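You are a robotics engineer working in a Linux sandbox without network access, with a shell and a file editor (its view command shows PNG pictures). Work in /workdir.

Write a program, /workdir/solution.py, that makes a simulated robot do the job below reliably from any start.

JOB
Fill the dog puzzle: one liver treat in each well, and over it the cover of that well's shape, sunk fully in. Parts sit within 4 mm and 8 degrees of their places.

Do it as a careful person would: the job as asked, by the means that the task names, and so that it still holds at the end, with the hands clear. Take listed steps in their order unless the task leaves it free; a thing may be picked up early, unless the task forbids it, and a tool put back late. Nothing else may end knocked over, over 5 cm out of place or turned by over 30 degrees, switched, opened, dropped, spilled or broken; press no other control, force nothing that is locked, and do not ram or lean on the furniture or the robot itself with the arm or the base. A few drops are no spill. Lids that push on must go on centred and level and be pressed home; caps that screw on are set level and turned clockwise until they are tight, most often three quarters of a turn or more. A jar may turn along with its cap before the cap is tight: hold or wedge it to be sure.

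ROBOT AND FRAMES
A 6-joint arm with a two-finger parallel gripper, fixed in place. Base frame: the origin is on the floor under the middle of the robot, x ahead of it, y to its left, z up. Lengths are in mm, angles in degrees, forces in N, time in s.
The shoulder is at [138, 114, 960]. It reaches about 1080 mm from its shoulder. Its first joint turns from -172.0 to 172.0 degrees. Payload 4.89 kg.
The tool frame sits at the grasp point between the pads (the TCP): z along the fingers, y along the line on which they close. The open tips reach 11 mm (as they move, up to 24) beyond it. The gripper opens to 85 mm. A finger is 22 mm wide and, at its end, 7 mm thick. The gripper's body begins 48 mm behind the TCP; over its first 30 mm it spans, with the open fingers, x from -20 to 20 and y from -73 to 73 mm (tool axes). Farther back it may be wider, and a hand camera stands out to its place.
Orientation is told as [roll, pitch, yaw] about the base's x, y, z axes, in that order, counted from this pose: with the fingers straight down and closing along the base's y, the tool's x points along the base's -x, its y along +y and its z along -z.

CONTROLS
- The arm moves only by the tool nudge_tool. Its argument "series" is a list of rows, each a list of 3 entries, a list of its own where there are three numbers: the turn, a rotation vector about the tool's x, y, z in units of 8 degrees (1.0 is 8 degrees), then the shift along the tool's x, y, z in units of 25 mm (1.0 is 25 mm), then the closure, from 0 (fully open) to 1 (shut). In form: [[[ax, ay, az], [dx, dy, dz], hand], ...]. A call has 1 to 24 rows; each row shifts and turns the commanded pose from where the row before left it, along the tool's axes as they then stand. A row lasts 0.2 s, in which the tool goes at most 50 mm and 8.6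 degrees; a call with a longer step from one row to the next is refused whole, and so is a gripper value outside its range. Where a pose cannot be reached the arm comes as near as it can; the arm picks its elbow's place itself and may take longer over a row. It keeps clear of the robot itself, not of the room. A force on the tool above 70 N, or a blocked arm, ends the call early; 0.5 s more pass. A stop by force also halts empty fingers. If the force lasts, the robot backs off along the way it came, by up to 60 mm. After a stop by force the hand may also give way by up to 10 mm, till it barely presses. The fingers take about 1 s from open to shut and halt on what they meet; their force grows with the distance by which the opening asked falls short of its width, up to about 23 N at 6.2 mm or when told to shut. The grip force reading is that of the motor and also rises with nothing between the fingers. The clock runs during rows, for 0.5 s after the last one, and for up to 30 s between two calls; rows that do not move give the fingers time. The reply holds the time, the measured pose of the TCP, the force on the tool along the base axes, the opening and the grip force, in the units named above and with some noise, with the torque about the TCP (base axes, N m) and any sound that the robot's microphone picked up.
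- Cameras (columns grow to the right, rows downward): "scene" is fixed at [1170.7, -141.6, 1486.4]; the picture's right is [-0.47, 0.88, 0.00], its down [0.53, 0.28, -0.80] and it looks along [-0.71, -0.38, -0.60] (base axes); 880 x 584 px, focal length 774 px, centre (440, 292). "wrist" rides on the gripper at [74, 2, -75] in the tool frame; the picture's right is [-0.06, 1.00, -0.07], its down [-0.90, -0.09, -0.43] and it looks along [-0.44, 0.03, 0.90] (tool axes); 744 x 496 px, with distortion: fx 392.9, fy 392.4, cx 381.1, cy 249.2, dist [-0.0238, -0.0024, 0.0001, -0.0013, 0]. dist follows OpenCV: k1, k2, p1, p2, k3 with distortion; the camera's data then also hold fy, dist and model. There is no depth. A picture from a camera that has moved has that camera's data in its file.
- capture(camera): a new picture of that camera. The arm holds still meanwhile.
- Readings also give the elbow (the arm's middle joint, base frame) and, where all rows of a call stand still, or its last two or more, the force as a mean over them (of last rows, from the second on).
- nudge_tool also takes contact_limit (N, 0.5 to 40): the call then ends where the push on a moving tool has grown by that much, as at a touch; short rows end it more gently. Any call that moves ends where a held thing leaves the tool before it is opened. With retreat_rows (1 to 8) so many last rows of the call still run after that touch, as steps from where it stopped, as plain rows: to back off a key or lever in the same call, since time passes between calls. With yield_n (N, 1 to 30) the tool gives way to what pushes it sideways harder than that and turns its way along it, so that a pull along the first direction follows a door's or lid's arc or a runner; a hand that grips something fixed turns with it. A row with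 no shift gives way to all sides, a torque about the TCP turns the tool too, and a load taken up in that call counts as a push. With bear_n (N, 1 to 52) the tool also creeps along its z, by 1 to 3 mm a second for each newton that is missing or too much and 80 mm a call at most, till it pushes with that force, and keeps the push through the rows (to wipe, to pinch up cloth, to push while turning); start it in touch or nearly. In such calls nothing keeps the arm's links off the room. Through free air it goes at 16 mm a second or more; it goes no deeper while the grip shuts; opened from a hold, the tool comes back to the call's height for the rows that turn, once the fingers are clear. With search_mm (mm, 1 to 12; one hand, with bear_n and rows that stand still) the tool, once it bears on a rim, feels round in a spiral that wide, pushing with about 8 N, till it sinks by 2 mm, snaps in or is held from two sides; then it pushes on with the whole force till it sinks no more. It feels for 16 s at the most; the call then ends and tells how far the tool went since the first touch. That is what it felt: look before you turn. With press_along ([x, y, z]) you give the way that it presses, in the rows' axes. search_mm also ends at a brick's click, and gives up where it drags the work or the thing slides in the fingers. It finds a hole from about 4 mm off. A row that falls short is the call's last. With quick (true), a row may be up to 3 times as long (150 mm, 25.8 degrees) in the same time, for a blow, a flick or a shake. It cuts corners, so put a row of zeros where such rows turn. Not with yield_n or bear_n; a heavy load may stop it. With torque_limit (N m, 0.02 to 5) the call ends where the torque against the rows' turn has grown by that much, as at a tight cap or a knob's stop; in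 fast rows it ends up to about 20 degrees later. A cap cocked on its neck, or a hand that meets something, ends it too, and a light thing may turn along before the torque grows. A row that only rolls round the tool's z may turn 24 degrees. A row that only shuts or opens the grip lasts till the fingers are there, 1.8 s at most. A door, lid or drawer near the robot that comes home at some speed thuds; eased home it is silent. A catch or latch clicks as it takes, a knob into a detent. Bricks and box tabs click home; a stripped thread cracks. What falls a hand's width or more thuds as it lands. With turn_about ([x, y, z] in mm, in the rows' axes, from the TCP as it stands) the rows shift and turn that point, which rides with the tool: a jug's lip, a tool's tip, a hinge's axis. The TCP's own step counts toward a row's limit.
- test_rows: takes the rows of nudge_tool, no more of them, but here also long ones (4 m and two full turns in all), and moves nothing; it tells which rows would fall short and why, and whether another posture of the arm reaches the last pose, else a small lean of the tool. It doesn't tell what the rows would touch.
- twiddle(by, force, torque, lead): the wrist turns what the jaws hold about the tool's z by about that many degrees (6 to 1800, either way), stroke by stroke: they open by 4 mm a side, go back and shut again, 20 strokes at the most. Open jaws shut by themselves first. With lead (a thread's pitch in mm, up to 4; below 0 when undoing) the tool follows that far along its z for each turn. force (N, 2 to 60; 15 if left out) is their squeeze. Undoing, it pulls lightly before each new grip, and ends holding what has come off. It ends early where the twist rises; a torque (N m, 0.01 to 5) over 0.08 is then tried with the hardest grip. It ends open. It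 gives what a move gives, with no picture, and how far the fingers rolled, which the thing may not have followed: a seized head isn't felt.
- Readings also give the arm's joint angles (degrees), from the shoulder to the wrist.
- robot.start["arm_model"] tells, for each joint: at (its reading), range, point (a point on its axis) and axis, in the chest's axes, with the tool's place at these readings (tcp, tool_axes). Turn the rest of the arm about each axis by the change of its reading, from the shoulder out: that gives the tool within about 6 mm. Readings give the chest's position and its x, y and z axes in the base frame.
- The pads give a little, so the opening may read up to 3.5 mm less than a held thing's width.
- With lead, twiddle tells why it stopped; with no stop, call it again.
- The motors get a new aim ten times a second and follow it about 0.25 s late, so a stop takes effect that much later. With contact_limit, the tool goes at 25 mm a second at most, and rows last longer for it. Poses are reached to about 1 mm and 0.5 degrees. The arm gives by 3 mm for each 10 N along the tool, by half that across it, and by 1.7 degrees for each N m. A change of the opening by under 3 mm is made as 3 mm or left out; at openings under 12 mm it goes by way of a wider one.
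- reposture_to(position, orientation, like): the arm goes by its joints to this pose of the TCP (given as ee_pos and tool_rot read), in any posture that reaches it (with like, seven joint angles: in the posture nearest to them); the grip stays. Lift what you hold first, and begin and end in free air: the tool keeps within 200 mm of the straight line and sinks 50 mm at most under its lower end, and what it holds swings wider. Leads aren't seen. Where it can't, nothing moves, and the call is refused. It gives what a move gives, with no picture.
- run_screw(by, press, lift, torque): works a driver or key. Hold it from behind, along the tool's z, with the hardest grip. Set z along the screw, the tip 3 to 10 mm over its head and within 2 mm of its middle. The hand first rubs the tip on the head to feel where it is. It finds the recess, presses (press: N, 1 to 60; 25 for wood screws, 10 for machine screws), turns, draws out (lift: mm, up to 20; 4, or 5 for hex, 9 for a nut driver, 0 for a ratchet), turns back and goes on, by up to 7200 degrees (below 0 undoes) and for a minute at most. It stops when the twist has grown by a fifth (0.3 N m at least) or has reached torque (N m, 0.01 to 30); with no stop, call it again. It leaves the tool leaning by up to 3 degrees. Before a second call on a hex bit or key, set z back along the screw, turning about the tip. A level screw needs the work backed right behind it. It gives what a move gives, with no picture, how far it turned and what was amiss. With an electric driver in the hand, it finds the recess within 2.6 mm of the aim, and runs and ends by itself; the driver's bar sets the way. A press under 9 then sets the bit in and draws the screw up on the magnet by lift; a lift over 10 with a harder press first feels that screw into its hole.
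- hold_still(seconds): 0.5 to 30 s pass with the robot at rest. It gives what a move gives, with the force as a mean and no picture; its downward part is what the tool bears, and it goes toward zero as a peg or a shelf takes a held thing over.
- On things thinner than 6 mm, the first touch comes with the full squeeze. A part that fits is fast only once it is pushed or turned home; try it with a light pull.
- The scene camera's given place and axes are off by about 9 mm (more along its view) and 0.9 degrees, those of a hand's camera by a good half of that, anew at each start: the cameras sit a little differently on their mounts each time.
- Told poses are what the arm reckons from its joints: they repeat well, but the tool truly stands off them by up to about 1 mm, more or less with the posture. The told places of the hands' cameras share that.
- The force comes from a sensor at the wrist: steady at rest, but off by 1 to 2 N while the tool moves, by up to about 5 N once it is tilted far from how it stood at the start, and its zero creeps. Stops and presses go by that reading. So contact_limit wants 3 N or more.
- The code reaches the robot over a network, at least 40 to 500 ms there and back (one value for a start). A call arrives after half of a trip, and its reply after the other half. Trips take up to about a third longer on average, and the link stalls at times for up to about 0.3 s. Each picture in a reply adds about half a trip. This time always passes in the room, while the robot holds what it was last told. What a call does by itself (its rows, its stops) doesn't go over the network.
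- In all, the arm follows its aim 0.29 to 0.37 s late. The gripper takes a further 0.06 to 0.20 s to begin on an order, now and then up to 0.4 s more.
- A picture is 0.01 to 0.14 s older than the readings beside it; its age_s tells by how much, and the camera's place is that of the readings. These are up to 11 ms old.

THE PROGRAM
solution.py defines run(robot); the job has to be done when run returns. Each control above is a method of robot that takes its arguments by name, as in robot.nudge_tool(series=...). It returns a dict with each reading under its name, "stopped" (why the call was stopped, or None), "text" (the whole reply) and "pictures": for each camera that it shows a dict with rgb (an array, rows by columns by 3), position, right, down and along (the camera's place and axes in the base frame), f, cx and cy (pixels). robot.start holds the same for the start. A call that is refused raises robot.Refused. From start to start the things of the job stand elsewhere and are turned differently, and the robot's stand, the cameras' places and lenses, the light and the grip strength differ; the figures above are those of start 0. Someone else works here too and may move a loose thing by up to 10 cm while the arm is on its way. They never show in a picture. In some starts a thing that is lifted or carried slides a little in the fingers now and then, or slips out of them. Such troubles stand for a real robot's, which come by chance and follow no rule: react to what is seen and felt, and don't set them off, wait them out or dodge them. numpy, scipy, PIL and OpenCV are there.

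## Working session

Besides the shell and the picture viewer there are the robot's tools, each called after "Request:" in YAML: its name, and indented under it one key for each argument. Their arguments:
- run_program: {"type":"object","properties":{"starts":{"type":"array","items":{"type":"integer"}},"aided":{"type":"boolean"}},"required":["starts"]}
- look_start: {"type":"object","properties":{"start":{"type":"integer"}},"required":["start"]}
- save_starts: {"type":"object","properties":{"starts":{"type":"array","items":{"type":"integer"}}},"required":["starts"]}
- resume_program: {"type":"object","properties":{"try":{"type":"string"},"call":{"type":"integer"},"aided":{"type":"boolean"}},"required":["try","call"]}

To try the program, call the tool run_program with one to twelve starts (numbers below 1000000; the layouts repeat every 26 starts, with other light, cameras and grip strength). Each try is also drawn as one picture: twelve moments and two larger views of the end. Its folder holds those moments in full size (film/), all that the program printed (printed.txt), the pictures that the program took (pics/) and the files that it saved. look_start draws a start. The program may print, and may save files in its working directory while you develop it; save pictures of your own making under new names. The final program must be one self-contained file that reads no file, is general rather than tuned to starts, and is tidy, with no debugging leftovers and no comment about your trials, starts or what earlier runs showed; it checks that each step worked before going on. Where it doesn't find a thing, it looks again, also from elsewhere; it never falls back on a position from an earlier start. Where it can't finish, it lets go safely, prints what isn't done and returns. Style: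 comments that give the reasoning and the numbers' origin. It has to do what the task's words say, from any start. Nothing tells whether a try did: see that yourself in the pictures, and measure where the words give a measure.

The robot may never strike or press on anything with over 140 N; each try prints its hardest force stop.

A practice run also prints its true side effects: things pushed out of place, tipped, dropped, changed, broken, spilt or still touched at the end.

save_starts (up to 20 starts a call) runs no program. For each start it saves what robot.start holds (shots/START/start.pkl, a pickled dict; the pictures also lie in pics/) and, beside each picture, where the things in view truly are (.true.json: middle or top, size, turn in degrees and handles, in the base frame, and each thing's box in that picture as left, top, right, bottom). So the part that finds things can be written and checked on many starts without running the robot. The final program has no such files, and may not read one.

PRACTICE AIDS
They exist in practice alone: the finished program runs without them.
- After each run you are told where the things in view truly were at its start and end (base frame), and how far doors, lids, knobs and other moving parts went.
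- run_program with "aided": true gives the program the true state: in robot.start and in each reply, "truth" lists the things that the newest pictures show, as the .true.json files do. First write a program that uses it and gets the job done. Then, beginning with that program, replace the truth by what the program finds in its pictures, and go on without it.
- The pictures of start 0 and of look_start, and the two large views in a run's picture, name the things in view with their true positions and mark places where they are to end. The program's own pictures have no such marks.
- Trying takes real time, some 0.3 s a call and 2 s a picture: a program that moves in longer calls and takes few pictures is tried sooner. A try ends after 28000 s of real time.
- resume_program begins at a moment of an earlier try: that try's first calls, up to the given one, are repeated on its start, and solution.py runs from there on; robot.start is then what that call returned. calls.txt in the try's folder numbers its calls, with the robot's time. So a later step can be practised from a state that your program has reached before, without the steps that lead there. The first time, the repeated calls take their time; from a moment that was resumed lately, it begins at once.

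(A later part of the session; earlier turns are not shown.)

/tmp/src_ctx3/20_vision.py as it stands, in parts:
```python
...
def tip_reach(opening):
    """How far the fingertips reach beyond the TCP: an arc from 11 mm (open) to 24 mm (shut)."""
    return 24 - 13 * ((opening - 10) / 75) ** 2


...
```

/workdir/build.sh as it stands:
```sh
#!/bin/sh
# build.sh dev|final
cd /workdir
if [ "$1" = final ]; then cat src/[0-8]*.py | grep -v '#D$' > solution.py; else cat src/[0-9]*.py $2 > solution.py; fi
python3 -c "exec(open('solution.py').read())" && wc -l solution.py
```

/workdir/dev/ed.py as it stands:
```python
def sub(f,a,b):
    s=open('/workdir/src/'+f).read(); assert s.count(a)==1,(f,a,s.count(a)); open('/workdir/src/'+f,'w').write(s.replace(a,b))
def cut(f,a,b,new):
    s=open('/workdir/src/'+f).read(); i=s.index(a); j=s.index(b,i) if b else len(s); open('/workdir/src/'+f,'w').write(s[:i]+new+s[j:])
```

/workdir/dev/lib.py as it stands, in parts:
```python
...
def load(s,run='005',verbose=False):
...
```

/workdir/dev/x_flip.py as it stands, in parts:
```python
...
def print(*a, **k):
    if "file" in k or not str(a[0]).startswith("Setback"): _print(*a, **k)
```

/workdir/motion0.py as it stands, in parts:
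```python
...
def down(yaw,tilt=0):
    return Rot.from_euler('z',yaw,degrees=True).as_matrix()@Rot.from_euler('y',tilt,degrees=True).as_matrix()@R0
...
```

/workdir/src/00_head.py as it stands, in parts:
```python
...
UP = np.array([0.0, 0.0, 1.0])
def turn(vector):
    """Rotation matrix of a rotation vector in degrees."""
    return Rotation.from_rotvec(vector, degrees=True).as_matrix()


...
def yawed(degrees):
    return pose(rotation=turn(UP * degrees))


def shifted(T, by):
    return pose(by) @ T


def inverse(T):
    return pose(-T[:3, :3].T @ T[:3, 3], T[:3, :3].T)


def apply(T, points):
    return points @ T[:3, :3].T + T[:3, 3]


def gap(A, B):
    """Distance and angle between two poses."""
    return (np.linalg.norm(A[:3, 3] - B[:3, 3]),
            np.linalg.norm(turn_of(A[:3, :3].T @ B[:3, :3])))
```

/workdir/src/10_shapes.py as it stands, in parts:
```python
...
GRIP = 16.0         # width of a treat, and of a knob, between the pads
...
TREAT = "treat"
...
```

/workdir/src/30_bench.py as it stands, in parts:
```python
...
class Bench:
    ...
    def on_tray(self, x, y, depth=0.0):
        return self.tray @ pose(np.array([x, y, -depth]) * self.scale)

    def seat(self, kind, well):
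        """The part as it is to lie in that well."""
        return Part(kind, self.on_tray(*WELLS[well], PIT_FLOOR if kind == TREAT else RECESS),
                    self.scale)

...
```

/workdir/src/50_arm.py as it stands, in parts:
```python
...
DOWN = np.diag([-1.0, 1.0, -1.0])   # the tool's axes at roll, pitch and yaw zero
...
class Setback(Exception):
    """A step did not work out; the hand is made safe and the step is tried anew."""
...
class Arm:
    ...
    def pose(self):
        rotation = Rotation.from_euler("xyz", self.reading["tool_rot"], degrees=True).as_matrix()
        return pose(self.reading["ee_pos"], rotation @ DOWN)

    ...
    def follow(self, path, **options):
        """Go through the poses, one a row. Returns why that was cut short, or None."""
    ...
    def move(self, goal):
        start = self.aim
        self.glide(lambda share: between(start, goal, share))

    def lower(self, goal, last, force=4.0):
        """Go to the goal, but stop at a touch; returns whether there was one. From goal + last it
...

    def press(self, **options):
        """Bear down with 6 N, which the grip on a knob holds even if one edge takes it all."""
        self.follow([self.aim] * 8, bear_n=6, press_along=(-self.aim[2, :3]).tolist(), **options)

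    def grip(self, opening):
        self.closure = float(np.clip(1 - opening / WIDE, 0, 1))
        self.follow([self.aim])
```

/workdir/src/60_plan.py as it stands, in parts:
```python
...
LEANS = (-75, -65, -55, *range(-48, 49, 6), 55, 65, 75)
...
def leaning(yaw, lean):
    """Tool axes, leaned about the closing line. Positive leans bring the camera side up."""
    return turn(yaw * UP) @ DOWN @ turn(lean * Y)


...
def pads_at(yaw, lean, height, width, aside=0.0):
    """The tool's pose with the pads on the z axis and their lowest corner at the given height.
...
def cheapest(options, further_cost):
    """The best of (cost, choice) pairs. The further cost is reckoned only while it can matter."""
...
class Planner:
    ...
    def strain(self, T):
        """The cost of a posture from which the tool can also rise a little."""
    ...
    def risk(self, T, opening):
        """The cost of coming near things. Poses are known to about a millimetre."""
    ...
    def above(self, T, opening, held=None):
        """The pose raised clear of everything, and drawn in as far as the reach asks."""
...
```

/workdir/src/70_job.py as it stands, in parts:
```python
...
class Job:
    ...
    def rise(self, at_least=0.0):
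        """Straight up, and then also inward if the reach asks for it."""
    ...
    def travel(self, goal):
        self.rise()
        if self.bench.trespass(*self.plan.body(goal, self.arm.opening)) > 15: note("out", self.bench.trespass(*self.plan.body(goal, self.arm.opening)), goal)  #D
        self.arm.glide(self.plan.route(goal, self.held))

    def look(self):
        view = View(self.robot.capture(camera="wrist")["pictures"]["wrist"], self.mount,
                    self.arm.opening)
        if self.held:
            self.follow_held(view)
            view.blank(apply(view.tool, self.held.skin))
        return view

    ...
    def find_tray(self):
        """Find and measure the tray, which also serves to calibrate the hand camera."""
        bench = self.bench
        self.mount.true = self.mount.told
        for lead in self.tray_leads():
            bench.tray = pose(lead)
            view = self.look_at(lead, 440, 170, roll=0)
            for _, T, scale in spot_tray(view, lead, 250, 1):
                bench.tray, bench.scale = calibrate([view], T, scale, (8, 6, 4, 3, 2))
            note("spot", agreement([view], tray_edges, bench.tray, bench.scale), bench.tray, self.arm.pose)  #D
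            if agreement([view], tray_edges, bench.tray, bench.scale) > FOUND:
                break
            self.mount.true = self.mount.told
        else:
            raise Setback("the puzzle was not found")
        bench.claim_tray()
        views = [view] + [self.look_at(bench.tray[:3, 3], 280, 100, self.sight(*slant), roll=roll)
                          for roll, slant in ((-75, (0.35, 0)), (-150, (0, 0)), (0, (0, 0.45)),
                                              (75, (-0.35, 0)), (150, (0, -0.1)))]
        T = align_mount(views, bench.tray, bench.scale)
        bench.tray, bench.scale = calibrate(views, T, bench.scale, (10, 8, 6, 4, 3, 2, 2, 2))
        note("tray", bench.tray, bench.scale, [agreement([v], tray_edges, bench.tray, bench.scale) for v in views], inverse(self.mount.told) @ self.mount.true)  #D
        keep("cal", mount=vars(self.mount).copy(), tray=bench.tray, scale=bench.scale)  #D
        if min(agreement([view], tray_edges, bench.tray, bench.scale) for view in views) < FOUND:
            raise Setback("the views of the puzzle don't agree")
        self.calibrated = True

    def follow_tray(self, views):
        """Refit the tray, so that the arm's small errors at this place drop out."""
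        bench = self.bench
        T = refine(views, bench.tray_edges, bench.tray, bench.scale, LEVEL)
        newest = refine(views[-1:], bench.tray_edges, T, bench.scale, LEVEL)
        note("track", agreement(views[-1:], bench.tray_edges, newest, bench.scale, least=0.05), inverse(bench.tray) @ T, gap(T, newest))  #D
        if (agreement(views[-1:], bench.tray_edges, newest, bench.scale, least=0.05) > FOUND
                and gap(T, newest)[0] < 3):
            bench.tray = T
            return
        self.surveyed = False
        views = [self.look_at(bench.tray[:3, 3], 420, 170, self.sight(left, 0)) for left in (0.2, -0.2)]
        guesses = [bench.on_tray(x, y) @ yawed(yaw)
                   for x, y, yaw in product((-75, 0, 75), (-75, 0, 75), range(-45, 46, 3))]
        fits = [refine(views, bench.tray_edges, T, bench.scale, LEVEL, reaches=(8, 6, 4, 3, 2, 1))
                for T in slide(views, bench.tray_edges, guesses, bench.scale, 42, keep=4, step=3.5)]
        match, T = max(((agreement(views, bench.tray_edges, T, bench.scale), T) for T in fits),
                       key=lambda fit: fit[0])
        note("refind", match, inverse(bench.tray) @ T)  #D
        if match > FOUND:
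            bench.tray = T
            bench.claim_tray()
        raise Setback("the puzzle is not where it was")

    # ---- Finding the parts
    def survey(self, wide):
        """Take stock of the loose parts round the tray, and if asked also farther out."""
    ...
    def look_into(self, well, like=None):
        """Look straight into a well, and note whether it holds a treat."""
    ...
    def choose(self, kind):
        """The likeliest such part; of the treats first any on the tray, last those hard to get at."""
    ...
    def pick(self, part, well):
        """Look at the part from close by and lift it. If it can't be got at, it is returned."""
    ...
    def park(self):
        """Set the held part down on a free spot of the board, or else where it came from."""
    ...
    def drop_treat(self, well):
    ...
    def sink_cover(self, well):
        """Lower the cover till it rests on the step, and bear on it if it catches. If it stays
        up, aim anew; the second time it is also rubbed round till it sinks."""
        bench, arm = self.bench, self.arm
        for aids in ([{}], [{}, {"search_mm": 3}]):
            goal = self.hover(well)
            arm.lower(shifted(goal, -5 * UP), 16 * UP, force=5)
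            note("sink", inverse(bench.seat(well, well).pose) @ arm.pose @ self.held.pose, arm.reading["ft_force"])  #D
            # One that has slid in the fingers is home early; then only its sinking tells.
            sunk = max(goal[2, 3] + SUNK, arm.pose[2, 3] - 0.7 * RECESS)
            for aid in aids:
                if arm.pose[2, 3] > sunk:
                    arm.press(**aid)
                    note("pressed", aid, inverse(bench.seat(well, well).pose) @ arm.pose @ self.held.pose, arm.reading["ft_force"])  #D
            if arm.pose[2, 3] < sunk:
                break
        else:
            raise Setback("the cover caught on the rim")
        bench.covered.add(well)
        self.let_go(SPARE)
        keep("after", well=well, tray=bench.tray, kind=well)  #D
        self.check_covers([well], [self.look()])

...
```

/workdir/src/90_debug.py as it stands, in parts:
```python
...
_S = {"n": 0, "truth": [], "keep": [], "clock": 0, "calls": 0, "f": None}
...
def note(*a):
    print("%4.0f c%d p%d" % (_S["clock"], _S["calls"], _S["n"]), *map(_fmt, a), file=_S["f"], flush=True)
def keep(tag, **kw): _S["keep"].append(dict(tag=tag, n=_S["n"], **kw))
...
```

```bash
cd /workdir; ls dev; for f in dev/x_*; do case $f in *flip*|*stress*) ;; *) echo "## $f"; cut -c1-220 $f;; esac; done | head -90; grep -n "def tip_reach" -A6 src/*.py; python3 -c "
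import json;print([t for t in json.load(open('shots/0/pics/000_scene.true.json'))['things'] if 'treat' in t['name']][:1])"
```

```text
ed.py
fit1.pkl
fit10.pkl
fit11.pkl
fit12.pkl
fit2.pkl
fit3.pkl
fit4.pkl
fit5.pkl
fit6.pkl
fit7.pkl
fit8.pkl
fit9.pkl
geo0.py
geo1.py
kin_tmp.py
lib.py
pits.pkl
s.sh
t_bone.py
t_col.py
t_dims.py
t_drops.py
t_find.py
t_held2.py
t_leads.py
t_look.py
t_map.py
t_moved.py
t_odd.py
t_parts.py
t_pit.py
t_pit2.py
t_pit3.py
t_plan.py
t_prop.py
t_scene.py
t_show.py
t_tr.py
t_x.py
x0.npy
x_drop.py
x_flip.py
x_grip.py
x_stress.py
x_twist.py
## dev/x_drop.py

def _run(robot):
    job = Job(robot); job.find_tray(); job.survey(False)
    bench, arm = job.bench, job.arm; s = bench.scale; w = GRIP * s
    part = job.choose(TREAT); job.pick(part, "round"); job.park(); part = bench.loose.pop()
    def see(P):
        job.look(); t = min((t for t in _S["truth"] if t["name"] == "liver treat"), key=lambda t: np.linalg.norm(t["centre"] - P[:3, 3]))
        return pose([*t["centre"][:2], P[2, 3]]) @ yawed(t["yaw"])
    P = part.pose.copy(); P[2, 3] = bench.board_top; P = see(P)
    for rep in range(8):
        for overlap, h, g in ((8, 14, 1.5), (4, 10, 1.5), (4, 10, 6), (12, 18, 1.5), (4, 4, 1.5)):
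            try:
                goal = min((P @ pads_at(y, 0, w - overlap, w) for y in range(0, 360, 90)), key=lambda T: gap(T, arm.aim)[1])
                arm.grip(w + 8); arm.move(shifted(goal, 20 * UP)); arm.move(goal); arm.grip(w - 2.3); o = arm.opening - w
                arm.move(shifted(goal, h * UP)); arm.grip(w + g); o2 = arm.opening - w
                arm.move(shifted(goal, 80 * UP)); Q = see(P); D = inverse(P) @ Q
                note("X", overlap, h, g, (np.degrees(np.arctan2(D[1, 0], D[0, 0])) + 45) % 90 - 45, goal[:3, :2].T @ (Q - P)[:3, 3], o, o2); P = Q
            except Setback as e:
                note("SETBACK", str(e)); arm.grip(w + 8); arm.move(shifted(goal, 80 * UP)); P = see(P)
    _S["keep"] = []
## dev/x_grip.py

def _run(robot):
    a=Arm(robot); T=[t for t in robot.start['truth'] if t['name']=='liver treat']; tr=robot.start['truth'][0]; w=16*tr['size'][0]/240
    note('w',w)
    for t,d in zip(T,(0,.6,1.2,1.8,2.5,3.5)):
        best=None
        for k in range(4):
            G=pose([*t['centre'][:2],t['foot_top_z'][0]])@pads_at(t['yaw']+90*k,0,7.5,w); q=a.kinematics.joints(shifted(G,50*UP))
            if q is not None and (best is None or abs(np.cos(np.radians(t['yaw']+90*k)))+abs(q[5])/1e3<best[0]): best=(abs(np.cos(np.radians(t['yaw']+90*k)))+abs(q[5])/1e3,G)
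        if best is None: continue
        G=best[1]; a.move(shifted(G,60*UP)); a.grip(w+8); note('open',a.opening-w-8); a.feel(G); a.grip(w-d); r=a.reading
        note('ask',d,'squeeze',w-a.opening,'F',r['gripper_force'],r['ft_force'])
        a.move(shifted(G,50*UP)); note('  lifted',w-a.opening,a.reading['gripper_force'])
        robot.capture(camera='wrist'); note('  ',truth(TREAT,pose(np.array(t['centre'])+42*UP)@yawed(t['yaw']),1))
        a.feel(G); note('  down',w-a.opening,a.reading['gripper_force']); a.grip(w+5); a.move(shifted(G,60*UP))
    for o in (16,15.5,15,14.5,14,15,15,15):
        a.grip(24); a.grip(o); note('empty',o,a.opening,a.reading['gripper_force'])
## dev/x_twist.py

def _run(robot):
    arm = Arm(robot); bench = Bench(arm.kinematics.base); plan = Planner(arm, bench)
    bench.tray = np.array([[-0.9523231546093976, 0.3050909842502727, -0.0003170552077338008, 536.4918386956672], [-0.30509103976823426, -0.9523231787921579, 0.00014348636216777823, -649.3655134958545], [-0.00025816262782
    home = arm.pose; arm.grip(0)
    def see(seat):
        arm.glide(plan.route(home)); robot.capture(camera="wrist"); note("SEE", truth(TREAT, seat.pose, bench.scale))
    for well, by, depth in (("bone", 13, 1.5), ("bone", 13, 1.5), ("bone", -20, 1.5), ("heart", 15, 1.5), ("heart", -15, 2.5)):
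        seat = bench.seat(TREAT, well); see(seat)
        opts = [(0, seat.pose @ pads_at(y, 40, GRIP * bench.scale, 0)) for y in range(0, 360, 90)]
        c, T = cheapest(opts, lambda T: plan.strain(T) + plan.risk(shifted(T, 8 * UP), 0))
        arm.glide(plan.route(plan.above(T, 0)))
        t = arm.lower(shifted(T, 1.5 * UP), 10 * UP); note("low", t, (arm.pose - T)[:3, 3], arm.reading["ft_force"])
        arm.follow([arm.aim] * 8, bear_n=2 * depth, press_along=(-arm.aim[2, :3]).tolist()); note("bear", (arm.pose - T)[:3, 3], arm.reading["ft_force"])
        A = arm.aim; P = pose(seat.pose[:3, 3])
        arm.follow([P @ yawed(by * min(1, k / 8)) @ inverse(P) @ A for k in range(1, 11)], bear_n=2 * depth, press_along=(-arm.aim[2, :3]).tolist())
        note("twist", well, by, (arm.pose - T)[:3, 3], arm.reading["ft_force"])
        arm.move(shifted(arm.aim, 40 * UP))
    see(seat); _S["keep"] = []
src/20_vision.py:9:def tip_reach(opening):
src/20_vision.py-10-    """How far the fingertips reach beyond the TCP: an arc from 11 mm (open) to 24 mm (shut)."""
src/20_vision.py-11-    return 24 - 13 * ((opening - 10) / 75) ** 2
src/20_vision.py-12-
src/20_vision.py-13-
src/20_vision.py-14-def sample(image, uv):
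src/20_vision.py-15-    """The image at pixel positions given as an array of shape (rows, columns, 2)."""
[{'name': 'liver treat', 'centre': [733.0, -516.0, 770.0], 'size': [17.0, 17.0, 17.0], 'yaw': 49.0, 'tilt': 0, 'foot_top_z': [761.0, 778.0], 'box': [330, 506, 348, 527]}]
```

```bash
cd /workdir && cat > dev/x_drop2.py <<'E'

CASES = [(5, 10.5, 0, 0, 1.5), (2.5, 7.5, 0, 0, 1.5), (2, 6.2, 0, 0, 1.5), (2.5, 4.5, 0, 0, 1.5), (2.5, 7.5, 0, 0, 8), (4, 8, 12, 0, 1.5), (4, 8, 0, 5, 1.5)]
def _run(robot):
    job = Job(robot); job.find_tray(); job.survey(False)
    bench, arm = job.bench, job.arm; s = bench.scale; w = GRIP * s
    part = job.choose(TREAT); job.pick(part, "round"); job.park(); part = bench.loose.pop()
    job.look()
    def see(P):
        t = min((t for t in arm.reading["truth"] if t["name"] == "liver treat"), key=lambda t: np.linalg.norm(t["centre"] - P[:3, 3]))
        return pose([*t["centre"][:2], P[2, 3]]) @ yawed(t["yaw"]), t["tilt"]
    P = part.pose.copy(); P[2, 3] = bench.board_top; arm.grip(w + 8); P, t0 = see(P); H = P.copy()
    for rep in range(20):
        for i, (overlap, h, ty, tx, g) in enumerate(CASES):
            try:
                goal = min((P @ pads_at(y, 0, w - overlap, w) for y in range(0, 360, 90)), key=lambda T: gap(T, H @ pads_at(0, 0, 0, w) if rep + i else arm.aim)[1])
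                if rep + i == 0: H = pose(P[:3, 3], goal[:3, :3] @ DOWN)
                arm.move(shifted(goal, 12 * UP)); arm.move(goal); arm.grip(w - 2.3); o = arm.opening - w
                D = pose((h + w / 2) * UP) @ H @ pose(rotation=turn([tx, ty, 0])) @ pose(-w / 2 * UP)
                arm.move(D @ pads_at(0, 0, w - overlap, w)); Q0, t1 = see(H); arm.grip(w + g)
                if g < 8: arm.grip(w + 8)
                P, t = see(H); E = inverse(Q0) @ P
                note("X", i, (np.degrees(np.arctan2(E[1, 0], E[0, 0])) + 45) % 90 - 45, *(H[:3, :2].T @ (P - Q0)[:3, 3]), o, t1, t)
            except Setback as e:
                note("SETBACK", i, str(e)); arm.grip(w + 8); arm.move(shifted(goal, 30 * UP)); P, t = see(P)
    _S["keep"] = []
E
./build.sh dev dev/x_drop2.py
```

```text
1839 solution.py
```

Request:
run_program:
  starts: [33]
  aided: true

```text
start 33: the program ran to its end; ended at 1269 s after 861 calls; force stops 0; side effects: the hand isn't clear of puzzle treat0; picture: runs/021_start33/film.png
truly, at the start (base frame, mm): dog puzzle middle [565.0, -552.0, 788.0], turned -174.0 degrees; liver treat middle [805.0, -513.0, 780.0], turned 95.0 degrees; liver treat middle [434.0, -461.0, 780.0], turned 22.0 degrees; liver treat middle [553.0, -419.0, 780.0], turned -97.0 degrees; liver treat middle [494.0, -396.0, 767.0], turned 176.0 degrees; liver treat middle [386.0, -606.0, 780.0], turned -95.0 degrees; liver treat middle [334.0, -574.0, 780.0], turned 160.0 degrees; bone cover middle [368.0, -405.0, 782.0], turned 150.0 degrees; heart cover middle [796.0, -434.0, 786.0], turned 20.0 degrees; house cover middle [478.0, -713.0, 774.0], turned -118.0 degrees; square cover middle [782.0, -655.0, 786.0], turned -74.0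 degrees; round cover middle [396.0, -537.0, 786.0], turned -158.0 degrees; hexagon cover middle [766.0, -346.0, 774.0], turned 85.0 degrees; cup of rice middle [6.0, -666.0, 785.0], turned -60.0 degrees; orange half middle [129.0, -582.0, 786.0], turned -61.0 degrees; orange half middle [186.0, -550.0, 786.0], turned -61.0 degrees
truly, at the end (base frame, mm): dog puzzle middle [565.0, -552.0, 788.0], turned -174.0 degrees; liver treat middle [730.0, -483.0, 780.0], turned 87.0 degrees; liver treat middle [434.0, -461.0, 780.0], turned 22.0 degrees; liver treat middle [553.0, -419.0, 780.0], turned -97.0 degrees; liver treat middle [494.0, -396.0, 767.0], turned 176.0 degrees; liver treat middle [386.0, -606.0, 780.0], turned -95.0 degrees; liver treat middle [334.0, -574.0, 780.0], turned 160.0 degrees; bone cover middle [368.0, -404.0, 781.0], turned 150.0 degrees; heart cover middle [796.0, -434.0, 786.0], turned 20.0 degrees; house cover middle [478.0, -713.0, 774.0], turned -118.0 degrees; square cover middle [782.0, -655.0, 786.0], turned -74.0 degrees; round cover middle [396.0, -537.0, 786.0], turned -158.0 degrees; hexagon cover middle [766.0, -346.0, 774.0], turned 85.0 degrees; treat board middle [576.0, -540.0, 766.0], turned -178.0 degrees; glass water bottle middle [983.0, -636.0, 914.0], turned -53.0 degrees; glass globe vase middle [876.0, -835.0, 881.0], turned -120.0 degrees
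```

```bash
cd /workdir && cat > dev/t_x2.py <<'E'
import sys,numpy as np
R=np.array([[float(x) for x in l.split()[4:]] for f in sys.argv[1:] for l in open(f) if ' X ' in l])
for i in np.unique(R[:,0]):
    r=R[(R[:,0]==i)&(R[:,4]>-1.5)]; print(int(i),len(r),'>8:',(abs(r[:,1])>8).sum(),sorted(abs(r[:,1]).round().astype(int).tolist()),'xy',abs(r[:,2:4]).mean(0).round(1),'tumble',(abs(r[:,5]-r[:,6])>40).sum())
E
python3 dev/t_x2.py runs/021*/log.txt; grep -cE "SETBACK" runs/021*/log.txt; tail -2 runs/021*/log.txt
```

```text
0 20 >8: 5 [0, 0, 0, 1, 1, 1, 1, 1, 2, 2, 2, 3, 3, 4, 8, 15, 17, 17, 30, 41] xy [1.2 1.6] tumble 0
1 20 >8: 7 [0, 0, 0, 1, 1, 1, 2, 3, 3, 4, 5, 6, 6, 15, 15, 24, 29, 30, 31, 34] xy [1.  1.2] tumble 0
2 20 >8: 6 [0, 0, 0, 0, 1, 1, 1, 2, 2, 2, 3, 4, 4, 8, 13, 17, 17, 19, 29, 34] xy [1. 1.] tumble 0
3 20 >8: 6 [0, 0, 0, 1, 1, 1, 1, 1, 2, 4, 4, 4, 5, 8, 9, 10, 23, 35, 42, 43] xy [0.7 0.6] tumble 0
4 20 >8: 7 [0, 0, 0, 0, 0, 0, 1, 1, 2, 2, 2, 4, 4, 13, 14, 19, 30, 38, 40, 43] xy [0.6 1.2] tumble 1
5 18 >8: 8 [1, 1, 1, 2, 2, 3, 3, 6, 6, 8, 9, 9, 9, 9, 11, 11, 22, 35] xy [7.9 1.6] tumble 0
6 19 >8: 5 [0, 0, 0, 1, 1, 1, 2, 5, 5, 6, 6, 6, 8, 8, 9, 11, 12, 14, 20] xy [2.1 2.3] tumble 0
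1
1269 c861 p16 X 6 -7.00 -5.00 -1.00 -1.64 85 90
1269 c861 p16 END 1052.93 23.82
```

```bash
cd /workdir && grep " X " runs/021*/log.txt | awk '{printf "%d:%d(%d,%d|%d,%d) ",$5,$6,$7,$8,$(NF-1),$NF; if($5==6)print ""}'
```

```text
0:2(2,-2|0,0) 1:3(3,3|0,0) 2:0(1,-1|0,0) 3:-2(0,1|0,0) 4:1(-2,-2|0,0) 5:-1(0,0|12,0) 6:-12(6,0|5,0) 
0:-1(0,0|0,0) 1:-4(2,-2|1,0) 2:-2(-1,1|0,0) 3:0(0,0|0,0) 4:0(0,-1|0,0) 5:-3(-1,0|12,0) 6:2(-1,1|5,0) 
0:-3(-3,2|0,0) 1:0(1,0|0,0) 2:17(-3,1|0,0) 3:1(0,0|0,0) 4:2(-1,0|0,0) 5:-3(-12,-5|13,0) 6:-5(0,1|4,0) 
0:-1(0,-3|0,0) 1:-1(0,1|1,0) 2:1(-2,1|1,0) 3:-1(0,-1|0,0) 4:-4(1,-1|0,0) 5:11(-9,4|12,0) 6:11(2,4|5,0) 
0:-2(0,1|1,0) 1:0(0,0|0,0) 2:0(1,1|0,0) 3:-5(-1,-1|0,0) 4:0(0,0|0,0) 5:-1(0,0|12,0) 6:1(1,-1|5,0) 
0:-1(1,1|0,0) 1:6(1,2|0,0) 2:0(-3,2|0,0) 3:1(0,0|0,0) 4:4(2,-1|0,0) 5:22(-5,2|12,0) 6:20(0,4|5,0) 
0:8(4,2|0,0) 1:0(1,2|0,0) 2:0(0,1|1,0) 3:0(0,0|0,0) 4:0(0,9|0,57) 5:-11(1,2|90,108) 6:-9(1,-3|84,90) 
0:15(1,-1|90,90) 1:24(0,0|90,90) 2:8(-1,1|90,90) 3:-42(1,0|90,90) 4:-2(0,0|90,90) 5:-8(0,0|90,90) 6:-5(3,1|84,90) 
0:17(0,-2|90,90) 1:-29(0,0|90,90) 2:3(1,1|92,90) 3:35(0,0|90,90) 4:-38(0,1|90,90) 5:-1(-19,0|90,90) 6:0(0,-3|85,90) 
0:-1(-1,0|90,90) 1:1(0,1|90,90) 2:-4(0,2|91,90) 3:-4(-1,-1|90,90) 4:2(0,0|90,90) 5:35(-7,4|91,90) 6:1(-5,6|85,90) 
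0:0(0,-1|90,90) 1:-2(2,1|90,90) 2:-2(-2,2|90,90) 3:1(0,-1|90,90) 4:0(0,1|90,90) 5:2(-7,2|90,90) 6:0(-1,0|85,90) 
0:0(0,0|90,90) 1:6(1,2|90,90) 2:-2(0,1|90,90) 3:0(0,0|90,90) 4:1(0,-1|90,90) 5:-9(-20,0|90,90) 6:-6(1,-1|85,90) 
0:30(-2,2|90,90) 1:-5(0,-2|90,90) 2:-29(0,0|90,90) 3:-4(-1,1|90,90) 4:-30(1,1|91,90) 5:-9(-1,0|90,90) 6:-6(3,0|85,90) 
0:-2(-1,-2|90,90) 1:-15(3,0|90,90) 2:19(-1,-1|91,90) 3:43(-1,-1|90,90) 4:-13(1,0|90,90) 5:-6(-3,-1|89,90) 6:-8(-5,6|85,90) 
0:4(-1,-3|90,90) 1:-31(1,-1|90,90) 2:34(0,-1|90,90) 3:-23(1,-1|90,90) 4:-43(-1,-1|90,90) 5:-9(0,0|90,90) 6:-6(1,-1|85,90) 
0:-1(0,0|90,90) 1:-34(0,2|90,90) 2:17(0,1|91,90) 3:-8(-1,0|90,90) 4:40(1,1|90,90) 5:-11(-7,-4|91,90) 6:-14(-5,3|85,90) 
0:-17(-4,0|90,90) 1:30(-1,-1|90,90) 2:4(0,-1|90,90) 3:-9(-2,2|90,90) 4:14(2,2|90,90) 5:-6(-20,1|90,90) 6:0(0,-2|85,90) 
0:3(4,4|90,90) 1:-1(0,1|90,90) 2:1(0,-1|90,90) 3:-1(1,-1|91,90) 4:0(1,-2|90,90) 5:2(-12,-5|90,90) 6:-1(-5,2|85,90) 
0:0(0,-6|90,90) 1:-3(2,2|90,90) 2:-1(-1,-1|90,90) 3:-4(0,1|90,90) 4:0(0,0|90,90) 5:-9(-19,0|90,90) 6:-8(0,-4|85,90) 
0:41(0,0|90,90) 1:15(-1,1|90,90) 2:13(-2,0|90,90) 3:10(-4,0|90,90) 4:19(0,0|90,90) 6:-7(-5,-1|85,90) 
```

```bash
cd /workdir
cat start0/pics/000_scene.json | head -c 600; ls start0 start0/pics
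```

```text
{"position": [1170.7, -141.6, 1486.4], "right": [-0.4693, 0.8831, 0.0], "down": [0.5299, 0.2816, -0.8], "along": [-0.7064, -0.3754, -0.6001], "f": 774.3, "cx": 440.0, "cy": 292.0, "age_s": 0.119}start0:
pics

start0/pics:
000_scene.json
000_scene.png
000_wrist.json
000_wrist.png
```

View /workdir/start0/pics/000_scene.png

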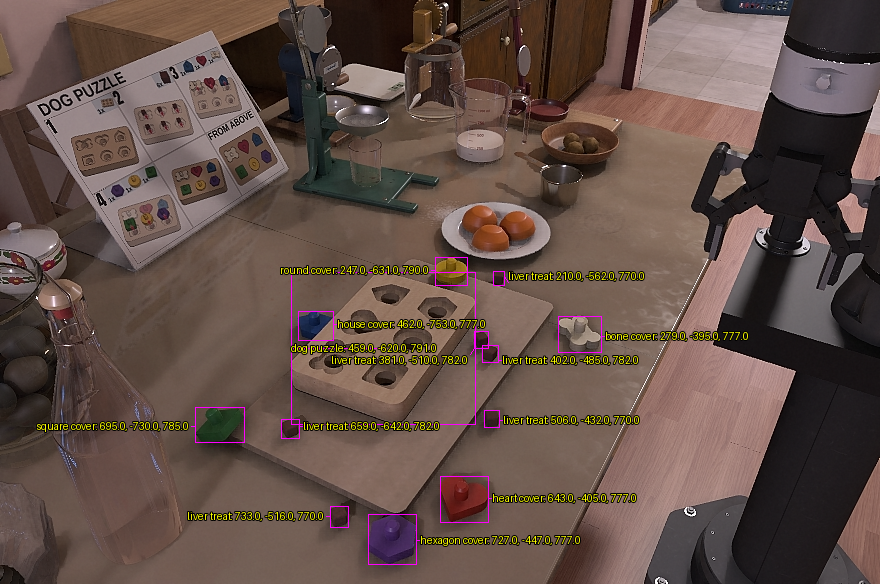

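```bash
cd /workdir && cat > dev/x_rub.py <<'E'

def _run(robot):
    job = Job(robot); job.find_tray(); job.survey(False)
    bench, arm, plan = job.bench, job.arm, job.plan; s = bench.scale; w = GRIP * s
    job.pick(job.choose(TREAT), "round"); job.drop_treat("round"); seat = bench.seat(TREAT, "round").pose
    def see():
        t = min((t for t in arm.reading["truth"] if t["name"] == "liver treat"), key=lambda t: np.linalg.norm(t["centre"] - seat[:3, 3]))
        return apply(inverse(seat), np.array(t["centre"])).round(1), t["yaw"], t["tilt"], arm.reading["ft_force"], (arm.pose - T)[2, 3]
    for lean, force, mode in product((25, 8), (2, 4), ("x", "y", "twist", "rubx", "ruby", "circle")):
        opts = [(0, seat @ pose(w * UP, leaning(y, lean)) @ pose([11, 0, -tip_reach(0)]) @ pose([-4 * (lean < 10), 0, 0])) for y in range(0, 360, 90)]
        c, T = cheapest(opts, plan.strain)
        if arm.opening > 5: arm.grip(0); job.travel(plan.above(T, 0))
        arm.lower(shifted(T, 1.5 * UP), 6 * UP); a = see()
        opt = dict(bear_n=force, press_along=(-arm.aim[2, :3]).tolist())
        arm.follow([arm.aim] * 8, **opt); b = see()
        A = arm.aim; P = pose(seat[:3, 3]); v = A[:3, 1]; u = np.cross(UP, v); by = 15 if force == 2 else -15
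        if mode in "xy": path = [shifted(A, (u if mode == "x" else v) * by / 6 * min(1, k / 6)) for k in range(1, 10)]
        else:
            ku, kv = dict(twist=(0, 0), rubx=(1.2, 0), ruby=(0, 1.2), circle=(1.2, 1.2))[mode]
            path = [pose(ku * u * np.sin(k * np.pi / 3) + kv * v * np.cos(k * np.pi / 3) * (k < 24)) @ P @ yawed(by * min(1, k / 20)) @ inverse(P) @ A for k in range(1, 25)]
        arm.follow(path, **opt); c = see()
        arm.move(shifted(arm.aim, 8 * UP)); d = see()
        note("R", lean, force, mode, d[0] - a[0], d[1] - a[1], d[2], b[3][2], b[4], c[3], "at", d[0])
    _S["keep"] = []
E
./build.sh dev dev/x_rub.py
```

```text
1838 solution.py
```

Request:
run_program:
  starts: [33]
  aided: true

```text
start 33: the program ran to its end; ended at 343 s after 143 calls; force stops 0; side effects: the hand isn't clear of puzzle base; picture: runs/022_start33/film.png
truly, at the start (base frame, mm): dog puzzle middle [565.0, -552.0, 788.0], turned -174.0 degrees; liver treat middle [805.0, -513.0, 780.0], turned 95.0 degrees; liver treat middle [434.0, -461.0, 780.0], turned 22.0 degrees; liver treat middle [553.0, -419.0, 780.0], turned -97.0 degrees; liver treat middle [494.0, -396.0, 767.0], turned 176.0 degrees; liver treat middle [386.0, -606.0, 780.0], turned -95.0 degrees; liver treat middle [334.0, -574.0, 780.0], turned 160.0 degrees; bone cover middle [368.0, -405.0, 782.0], turned 150.0 degrees; heart cover middle [796.0, -434.0, 786.0], turned 20.0 degrees; house cover middle [478.0, -713.0, 774.0], turned -118.0 degrees; square cover middle [782.0, -655.0, 786.0], turned -74.0 degrees; round cover middle [396.0, -537.0, 786.0], turned -158.0 degrees; hexagon cover middle [766.0, -346.0, 774.0], turned 85.0 degrees; cup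 of rice middle [6.0, -666.0, 785.0], turned -60.0 degrees; orange half middle [129.0, -582.0, 786.0], turned -61.0 degrees; orange half middle [186.0, -550.0, 786.0], turned -61.0 degrees
truly, at the end (base frame, mm): dog puzzle middle [565.0, -553.0, 788.0], turned -174.0 degrees; liver treat middle [561.0, -516.0, 784.0], turned 97.0 degrees; liver treat middle [434.0, -461.0, 780.0], turned 22.0 degrees; liver treat middle [553.0, -419.0, 780.0], turned -97.0 degrees; liver treat middle [494.0, -396.0, 767.0], turned 176.0 degrees; liver treat middle [386.0, -606.0, 780.0], turned -95.0 degrees; liver treat middle [334.0, -574.0, 780.0], turned 160.0 degrees; bone cover middle [368.0, -404.0, 781.0], turned 150.0 degrees; heart cover middle [796.0, -434.0, 786.0], turned 20.0 degrees; house cover middle [478.0, -713.0, 774.0], turned -118.0 degrees; square cover middle [782.0, -655.0, 786.0], turned -74.0 degrees; round cover middle [396.0, -537.0, 786.0], turned -158.0 degrees; hexagon cover middle [766.0, -346.0, 774.0], turned 85.0 degrees; treat board middle [576.0, -541.0, 766.0], turned -178.0 degrees; orange half middle [186.0, -550.0, 786.0], turned -61.0 degrees; orange half middle [185.0, -616.0, 786.0], turned -61.0 degrees
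```

```bash
cd /workdir && grep -E " (R|STOP|CRASH|SETBACK) " runs/022*/log.txt | sed 's/^ *[0-9]* c[0-9]* p[0-9]* //; s/\(\.[0-9]\)0\([] ]\)/\1\2/g' | cut -c1-120
```

```text
R 25 2 x [0.0 0.0 0.0] 0.0 0 3.0 0.69 [0.2 1.3 2.3] at [0.6 0.2 8.7]
R 25 2 y [0.0 0.0 0.0] 0.0 0 3.0 0.39 [-1.0 0.4 1.6] at [0.6 0.2 8.7]
R 25 2 twist [0.0 0.0 0.0] 0.0 0 1.3 0.69 [-1.5 1.1 3.1] at [0.6 0.2 8.7]
R 25 2 rubx [0.0 0.0 0.0] 0.0 0 3.0 0.59 [-1.2 1.3 1.6] at [0.6 0.2 8.7]
R 25 2 ruby [0.0 0.0 0.0] 0.0 0 1.6 0.79 [-1.1 1.9 1.9] at [0.6 0.2 8.7]
R 25 2 circle [0.0 0.0 0.0] 1.0 0 1.1 0.79 [-0.7 1.4 0.8] at [0.6 0.2 8.7]
R 25 4 x [0.0 0.0 0.0] 0.0 0 4.7 0.39 [-2.6 1.3 4.7] at [0.6 0.2 8.7]
R 25 4 y [0.0 0.0 0.0] 0.0 0 3.6 0.39 [-0.1 3.5 5.3] at [0.6 0.2 8.7]
R 25 4 twist [0.0 0.0 0.0] 0.0 0 3.7 0.49 [-0.3 1.1 3.4] at [0.6 0.2 8.7]
R 25 4 rubx [0.1 1.0 0.0] 0.0 0 4.7 0.29 [0.1 0.9 3.7] at [0.7 1.2 8.7]
R 25 4 ruby [0.0 0.0 0.0] -1.0 0 3.5 0.59 [1.1 -0.4 4.4] at [0.6 0.2 8.7]
R 25 4 circle [0.0 0.0 0.0] -1.0 0 4.6 0.49 [-1.2 1.5 4.7] at [0.6 0.2 8.7]
R 8 2 x [0.0 0.0 0.0] 0.0 0 0.5 3.07 [0.6 2.6 2.9] at [0.6 0.2 8.7]
R 8 2 y [0.0 0.0 0.0] 0.0 0 2.9 3.17 [-0.9 0.1 3.0] at [0.6 0.2 8.7]
R 8 2 twist [0.0 0.0 0.0] 0.0 0 2.0 3.17 [0.0 0.7 2.6] at [0.6 0.2 8.7]
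R 8 2 rubx [0.0 0.0 0.0] 0.0 0 2.2 2.97 [0.0 0.6 0.0] at [0.6 0.2 8.7]
R 8 2 ruby [0.0 0.0 0.0] 0.0 0 2.6 3.07 [-0.4 0.7 2.4] at [0.6 0.2 8.7]
R 8 2 circle [0.0 0.0 0.0] 0.0 0 2.5 2.87 [1.0 1.6 2.8] at [0.6 0.2 8.7]
R 8 4 x [0.0 0.0 0.0] 0.0 0 2.4 2.97 [-2.5 0.6 3.8] at [0.6 0.2 8.7]
R 8 4 y [0.0 0.0 0.0] 0.0 0 4.8 2.87 [0.5 3.2 2.9] at [0.6 0.2 8.7]
R 8 4 twist [0.0 0.0 0.0] 0.0 0 2.8 2.97 [0.2 -2.4 5.3] at [0.6 0.2 8.7]
R 8 4 rubx [0.0 0.0 0.0] 0.0 0 4.4 2.97 [-2.1 -0.9 3.8] at [0.6 0.2 8.7]
R 8 4 ruby [0.0 0.0 0.0] 0.0 0 2.8 2.87 [-0.5 0.4 4.9] at [0.6 0.2 8.7]
R 8 4 circle [0.0 0.0 0.0] -1.0 0 4.9 2.87 [0.8 -1.9 4.9] at [0.6 0.2 8.7]
```

```bash
cd /workdir; python3 - <<'E'
import glob,re
out=[]
for f in sorted(glob.glob('runs/019*/log.txt')+glob.glob('runs/020*/log.txt')):
    kind=None;z=[]
    for l in open(f):
        w=l.split()
        if len(w)>4 and w[3]=='part': kind=w[4]
        if len(w)>4 and w[3]=='held' and kind=='treat':
            m=re.search(r'TRUE \[(\S+) (\S+) (\S+)\] dy(\S+) t(\S+) (\S+)',l); last=m and '%.1f/%s/%s'%(float(m[3]),m[4],m[5])
        if len(w)>4 and w[3]=='drop': z.append(last)
        if len(w)>4 and w[3]=='result': z[-1]=str(z[-1])+'>'+w[-2][2:]+('' if w[-1]=='t0' else w[-1])
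    print(f[5:16],*z)
E
```

```text
019_start26 0.2/-0/0>-1 1.0/0/90>-10t90 1.1/0/0>0 0.0/-0/0>-1 0.6/0/0>1 0.5/-11/90>-9t90
019_start27 0.9/0/0>-1 -0.6/0/0>0 -0.1/0/1>0 -0.1/0/0>1 0.1/1/90>-1t90 0.2/-36/90>9t90
019_start31 -1.1/0/0>0 -1.1/-0/0>-21 -1.3/0/0>-9 -1.9/0/1>4 -1.1/-1/0>1
019_start36 -0.4/0/0>-4 0.6/0/1>0t19 -0.1/0/0>-4 0.2/0/0>-1 -0.7/0/0>-1 -0.1/0/0>-1
019_start37 0.0/-0/0>3 -0.9/-0/0>1 -0.1/-0/0>1 0.1/0/0>-4 -0.3/-0/0>-0 -0.4/-1/0>14
019_start38 -1.7/0/0>0 -1.6/-0/0>0 -1.8/20/90>5t90 -1.8/0/0>0 -0.9/-0/0>-1 -1.0/0/0>-9
020_start28 -0.1/0/0>6 -0.6/-0/0>-1 -1.2/-0/0>0 -0.4/0/0>3 -1.4/0/0>3 -0.6/0/1>0
020_start30 2.1/-0/0>-8 2.6/-0/0>-0 2.3/-0/0>6 1.5/-0/0>1 1.8/-0/1>-1 0.7/-0/0>20
020_start33 0.9/-0/0>-1 1.9/0/1>-5 2.0/-0/0>-1 1.0/-0/0>-10 0.9/-0/0>-0 -0.5/1/169>-5t143
020_start34 -0.1/1/0>-1 0.3/0/0>-1 0.0/-11/90>-6t90 -0.7/0/0>-3 0.2/0/0>2 -0.6/0/1>-7
020_start35 -1.2/-1/0>-4 -1.2/0/0>-9 -1.5/0/1>0 -1.3/0/0>8 -1.9/-1/1>-1 -2.1/0/1>-11
020_start36 -0.4/0/0>-1 0.1/0/0>-5 -0.1/0/0>0 -1.2/0/1>8 0.2/-1/0>7 0.9/0/0>10
```

```bash
cd /workdir && python3 - <<'E'
import glob,re
for f in sorted(glob.glob('runs/019*/log.txt')+glob.glob('runs/020*/log.txt')):
    kind=None;z=[]
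    for l in open(f):
        w=l.split()
        if len(w)>4 and w[3]=='part':
            kind=w[4]; sz=sx=0; m=re.search(r'TRUE \[(\S+) (\S+) (\S+)\]',l); pz=m and float(m[3])
        if len(w)>4 and w[3]=='at': az=float(w[6][:-1])
        if len(w)>4 and w[3]=='held' and kind=='treat':
            sz+=float(w[7][:-1]); sx+=float(w[5][1:]); m=re.search(r'TRUE \[(\S+) (\S+) (\S+)\]',l); last=m and '%.1f/%.1f/%.1f(x%.1f)'%(pz,az,float(m[3])-sz,sx)
        if len(w)>4 and w[3]=='drop': z.append(last)
    print(f[14:16],*z[:5])
E
```

```text
26 0.3/0.8/-0.3(x0.6) 0.5/0.1/1.1(x0.1) 0.3/-0.1/1.2(x-0.2) 0.3/0.8/-0.7(x0.1) 0.8/-0.5/0.7(x-0.3)
27 0.1/-0.0/0.6(x0.1) -0.1/0.3/-0.8(x0.1) -0.1/-0.2/-0.3(x0.2) 0.0/-0.6/0.4(x-0.6) 0.5/0.1/-0.2(x0.4)
31 -1.2/0.1/-1.1(x-0.1) -1.1/-0.3/-0.9(x-0.5) -1.7/-0.2/-1.5(x-0.1) -1.6/0.3/-1.8(x-0.5) -1.0/-0.1/-0.8(x-0.6)
36 0.5/0.2/-0.3(x-0.5) 0.7/-0.1/0.9(x-0.3) 0.4/-0.3/-0.2(x-0.2) -0.0/-1.1/0.4(x-0.5) 0.1/0.5/-0.8(x-0.3)
37 -0.3/-0.4/-0.1(x-0.1) -0.3/0.9/-1.3(x-0.3) -0.2/-0.6/-0.1(x0.2) -0.2/0.1/0.6(x-0.4) -0.1/0.2/-0.3(x-0.1)
38 -1.7/0.4/-2.2(x-0.1) -0.9/1.0/-2.6(x0.7) -0.8/0.0/-1.7(x-0.5) -1.6/-0.8/-1.5(x-0.4) -1.6/-0.2/-1.1(x-0.2)
28 -0.4/-0.5/-0.1(x-0.3) -0.4/-0.0/-0.8(x0.2) -0.2/-0.3/-1.1(x-0.3) -0.3/-0.1/-0.6(x0.1) -0.3/0.7/-2.0(x0.2)
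30 1.5/-0.2/1.9(x0.0) 1.7/-0.5/2.5(x0.2) 1.6/-0.3/2.2(x-0.6) 1.3/-0.3/1.4(x-0.0) 1.1/-0.2/1.3(x0.0)
33 2.0/0.8/1.0(x-0.6) 1.2/-0.5/1.9(x0.1) 1.1/0.3/1.9(x0.2) 1.6/-0.1/0.6(x0.5) 1.4/0.2/0.7(x-0.2)
34 0.3/0.1/0.2(x-0.0) -0.3/0.1/0.0(x0.1) -0.4/-0.5/0.1(x-0.5) -0.7/1.1/-1.6(x0.5) -0.5/-0.5/0.1(x-0.1)
35 -1.3/-0.4/-1.2(x-0.1) -1.7/0.7/-1.7(x0.2) -1.1/-0.0/-2.0(x0.3) -1.4/0.1/-2.0(x0.2) -1.5/0.3/-1.6(x-0.3)
36 0.5/-0.7/0.2(x-1.1) 0.8/0.2/0.6(x-0.8) 0.4/-0.6/-0.1(x-0.3) 0.4/-0.1/-2.3(x1.2) 0.5/-0.0/0.4(x-0.5)
```

```bash
cd /workdir && sed -n '/^class Mount/,/^class View/p' src/20_vision.py && python3 - <<'E'
exec(open('dev/ed.py').read())
sub('50_arm.py','''    def press(self, **options):
        """Bear down with 6 N, which the grip on a knob holds even if one edge takes it all."""
        self.follow([self.aim] * 8, bear_n=6, press_along=(-self.aim[2, :3]).tolist(), **options)
''','''    def press(self, force, **options):
        """Bear straight down."""
        self.follow([self.aim] * 8, bear_n=force, press_along=(-self.aim[2, :3]).tolist(), **options)
''')
sub('70_job.py','''                    arm.press(**aid)
''','''                    arm.press(6, **aid)     # what the grip holds even if one edge takes it all
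''')
sub('70_job.py','''            raise Setback("the views of the puzzle don't agree")
        self.calibrated = True
''','''            raise Setback("the views of the puzzle don't agree")
        self.touch_tray()
        self.calibrated = True

    def touch_tray(self):
        """The pictures leave the camera's height on the hand, and with it all heights, uncertain
        by a millimetre or two. A light touch on the tray, between the wells, settles it."""
        bench, arm, plan = self.bench, self.arm, self.plan
        width = GRIP * bench.scale
        poses = [bench.on_tray(x, 0) @ pads_at(yaw, lean, 0, width)
                 for x, yaw, lean in product((-38, 38), range(0, 360, 90), LEANS)]
        goal = cheapest([(plan.strain(T), T) for T in poses],
                        lambda T: plan.risk(shifted(T, 6 * UP), width))[1]
        if goal is None:
            raise Setback("the puzzle is out of reach")
        arm.grip(width)
        self.travel(plan.above(goal, width))
        arm.lower(shifted(goal, 2 * UP), 6 * UP)
        arm.press(4)
        error = arm.pose[2, 3] - goal[2, 3]
        note("touch", error, arm.reading["ft_force"], goal, [t["foot_top_z"][1] - bench.tray[2, 3] for t in _S["truth"] if t["name"] == "dog puzzle"])  #D
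        self.rise()
        if abs(error) > 4:
            raise Setback("the puzzle was not felt where it was seen")
        self.mount.true = shifted(self.mount.true, -error * UP)
        bench.tray = shifted(bench.tray, error * UP)
''')
s=open('src/70_job.py').read()
line='''        keep("cal", mount=vars(self.mount).copy(), tray=bench.tray, scale=bench.scale)  #D\n'''
s=s.replace(line,'').replace("        self.touch_tray()\n","        self.touch_tray()\n"+line); open('src/70_job.py','w').write(s)
E
cat > dev/x_touch.py <<'E'

def _run(robot):
    job = Job(robot); job.find_tray()
    for k in range(2): job.look_into("round"); job.touch_tray()
    _S["keep"] = []
E
./build.sh dev dev/x_touch.py
```

```text
class Mount:
    """The hand camera's pose in the tool frame: as told, and as measured on the tray."""

    def __init__(self, tool, picture):
        self.told = self.true = inverse(tool) @ camera_pose(picture)
        self.upper_edge = np.degrees(np.arctan(picture["cy"] / picture["f"]))

    def ray(self, margin):
        """The line of sight, in the tool frame, so many degrees below the picture's upper edge.
        Up there the fingers and what they hold are out of the way."""
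        return self.true[:3, :3] @ turn([self.upper_edge - margin, 0, 0]) @ UP


class View:
1843 solution.py
```

Request:
run_program:
  starts: [30,38]
  aided: true

```text
start 30: the program ran to its end; ended at 62 s after 32 calls; force stops 0; side effects: none; picture: runs/023_start30/film.png
truly, at the start (base frame, mm): dog puzzle middle [401.0, -790.0, 790.0], turned 176.0 degrees; liver treat middle [628.0, -794.0, 781.0], turned -54.0 degrees; liver treat middle [480.0, -626.0, 781.0], turned -10.0 degrees; liver treat middle [461.0, -674.0, 781.0], turned 89.0 degrees; liver treat middle [324.0, -609.0, 781.0], turned -65.0 degrees; liver treat middle [269.0, -573.0, 769.0], turned 169.0 degrees; liver treat middle [416.0, -623.0, 781.0], turned -15.0 degrees; bone cover middle [207.0, -585.0, 788.0], turned 18.0 degrees; heart cover middle [212.0, -702.0, 788.0], turned 35.0 degrees; house cover middle [167.0, -795.0, 788.0], turned 165.0 degrees; square cover middle [625.0, -733.0, 788.0], turned -86.0 degrees; round cover middle [620.0, -866.0, 788.0], turned -149.0 degrees; hexagon cover middle [608.0, -586.0, 776.0], turned 26.0 degrees; orange half middle [-10.0, -689.0, 788.0], turned -141.0 degrees; orange half middle [33.0, -743.0, 788.0], turned -141.0 degrees; fruit plate middle [-4.0, -729.0, 771.0], turned -141.0 degrees
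truly, at the end (base frame, mm): dog puzzle middle [401.0, -790.0, 790.0], turned 176.0 degrees; liver treat middle [628.0, -794.0, 781.0], turned -54.0 degrees; liver treat middle [480.0, -626.0, 781.0], turned -10.0 degrees; liver treat middle [461.0, -674.0, 781.0], turned 89.0 degrees; liver treat middle [324.0, -609.0, 781.0], turned -65.0 degrees; liver treat middle [269.0, -573.0, 769.0], turned 169.0 degrees; liver treat middle [416.0, -623.0, 781.0], turned -15.0 degrees; bone cover middle [207.0, -585.0, 788.0], turned 18.0 degrees; heart cover middle [212.0, -702.0, 788.0], turned 35.0 degrees; house cover middle [167.0, -795.0, 788.0], turned 165.0 degrees; square cover middle [625.0, -733.0, 788.0], turned -86.0 degrees; round cover middle [620.0, -866.0, 788.0], turned -149.0 degrees; hexagon cover middle [608.0, -586.0, 776.0], turned 26.0 degrees; treat board middle [398.0, -745.0, 766.0], turned 171.0 degrees; orange half middle [33.0, -743.0, 788.0], turned -141.0 degrees; beach stone middle [522.0, -1117.0, 890.0], turned -97.0 degrees
truly, parts that move: wire bail turns from 0 (shut) to 115 (open) degrees: 0 at the start, 0 to 0 on the way, 0 at the end

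start 38: the program ran to its end; ended at 66 s after 33 calls; force stops 0; side effects: none; picture: runs/023_start38/film.png
truly, at the start (base frame, mm): dog puzzle middle [465.0, -685.0, 796.0], turned 173.0 degrees; liver treat middle [732.0, -553.0, 776.0], turned -150.0 degrees; liver treat middle [477.0, -520.0, 776.0], turned -174.0 degrees; liver treat middle [479.0, -587.0, 788.0], turned 96.0 degrees; liver treat middle [433.0, -572.0, 788.0], turned -177.0 degrees; liver treat middle [417.0, -513.0, 776.0], turned -106.0 degrees; liver treat middle [338.0, -513.0, 776.0], turned -55.0 degrees; bone cover middle [243.0, -502.0, 790.0], turned -107.0 degrees; heart cover middle [738.0, -678.0, 782.0], turned -154.0 degrees; house cover middle [322.0, -824.0, 782.0], turned -68.0 degrees; square cover middle [698.0, -792.0, 795.0], turned 95.0 degrees; round cover middle [277.0, -626.0, 795.0], turned 86.0 degrees; hexagon cover middle [663.0, -522.0, 782.0], turned -150.0 degrees; treat board middle [461.0, -664.0, 774.0], turned 174.0 degrees
truly, at the end (base frame, mm): dog puzzle middle [465.0, -685.0, 796.0], turned 173.0 degrees; liver treat middle [732.0, -553.0, 776.0], turned -150.0 degrees; liver treat middle [477.0, -520.0, 776.0], turned -174.0 degrees; liver treat middle [479.0, -587.0, 788.0], turned 96.0 degrees; liver treat middle [433.0, -572.0, 788.0], turned -177.0 degrees; liver treat middle [417.0, -513.0, 776.0], turned -106.0 degrees; liver treat middle [338.0, -513.0, 776.0], turned -55.0 degrees; bone cover middle [243.0, -502.0, 790.0], turned -107.0 degrees; heart cover middle [738.0, -678.0, 782.0], turned -154.0 degrees; house cover middle [322.0, -824.0, 782.0], turned -68.0 degrees; square cover middle [698.0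, -792.0, 795.0], turned 95.0 degrees; round cover middle [277.0, -626.0, 795.0], turned 86.0 degrees; hexagon cover middle [663.0, -522.0, 782.0], turned -150.0 degrees; treat board middle [461.0, -664.0, 774.0], turned 174.0 degrees; glass water bottle middle [796.0, -803.0, 921.0], turned -111.0 degrees; wire bail middle [796.0, -803.0, 1067.0], turned to 0.0 degrees (shut 0.0, open 115.0)
truly, parts that move: wire bail turns from 0 (shut) to 115 (open) degrees: 0 at the start, 0 to 0 on the way, 0 at the end
```

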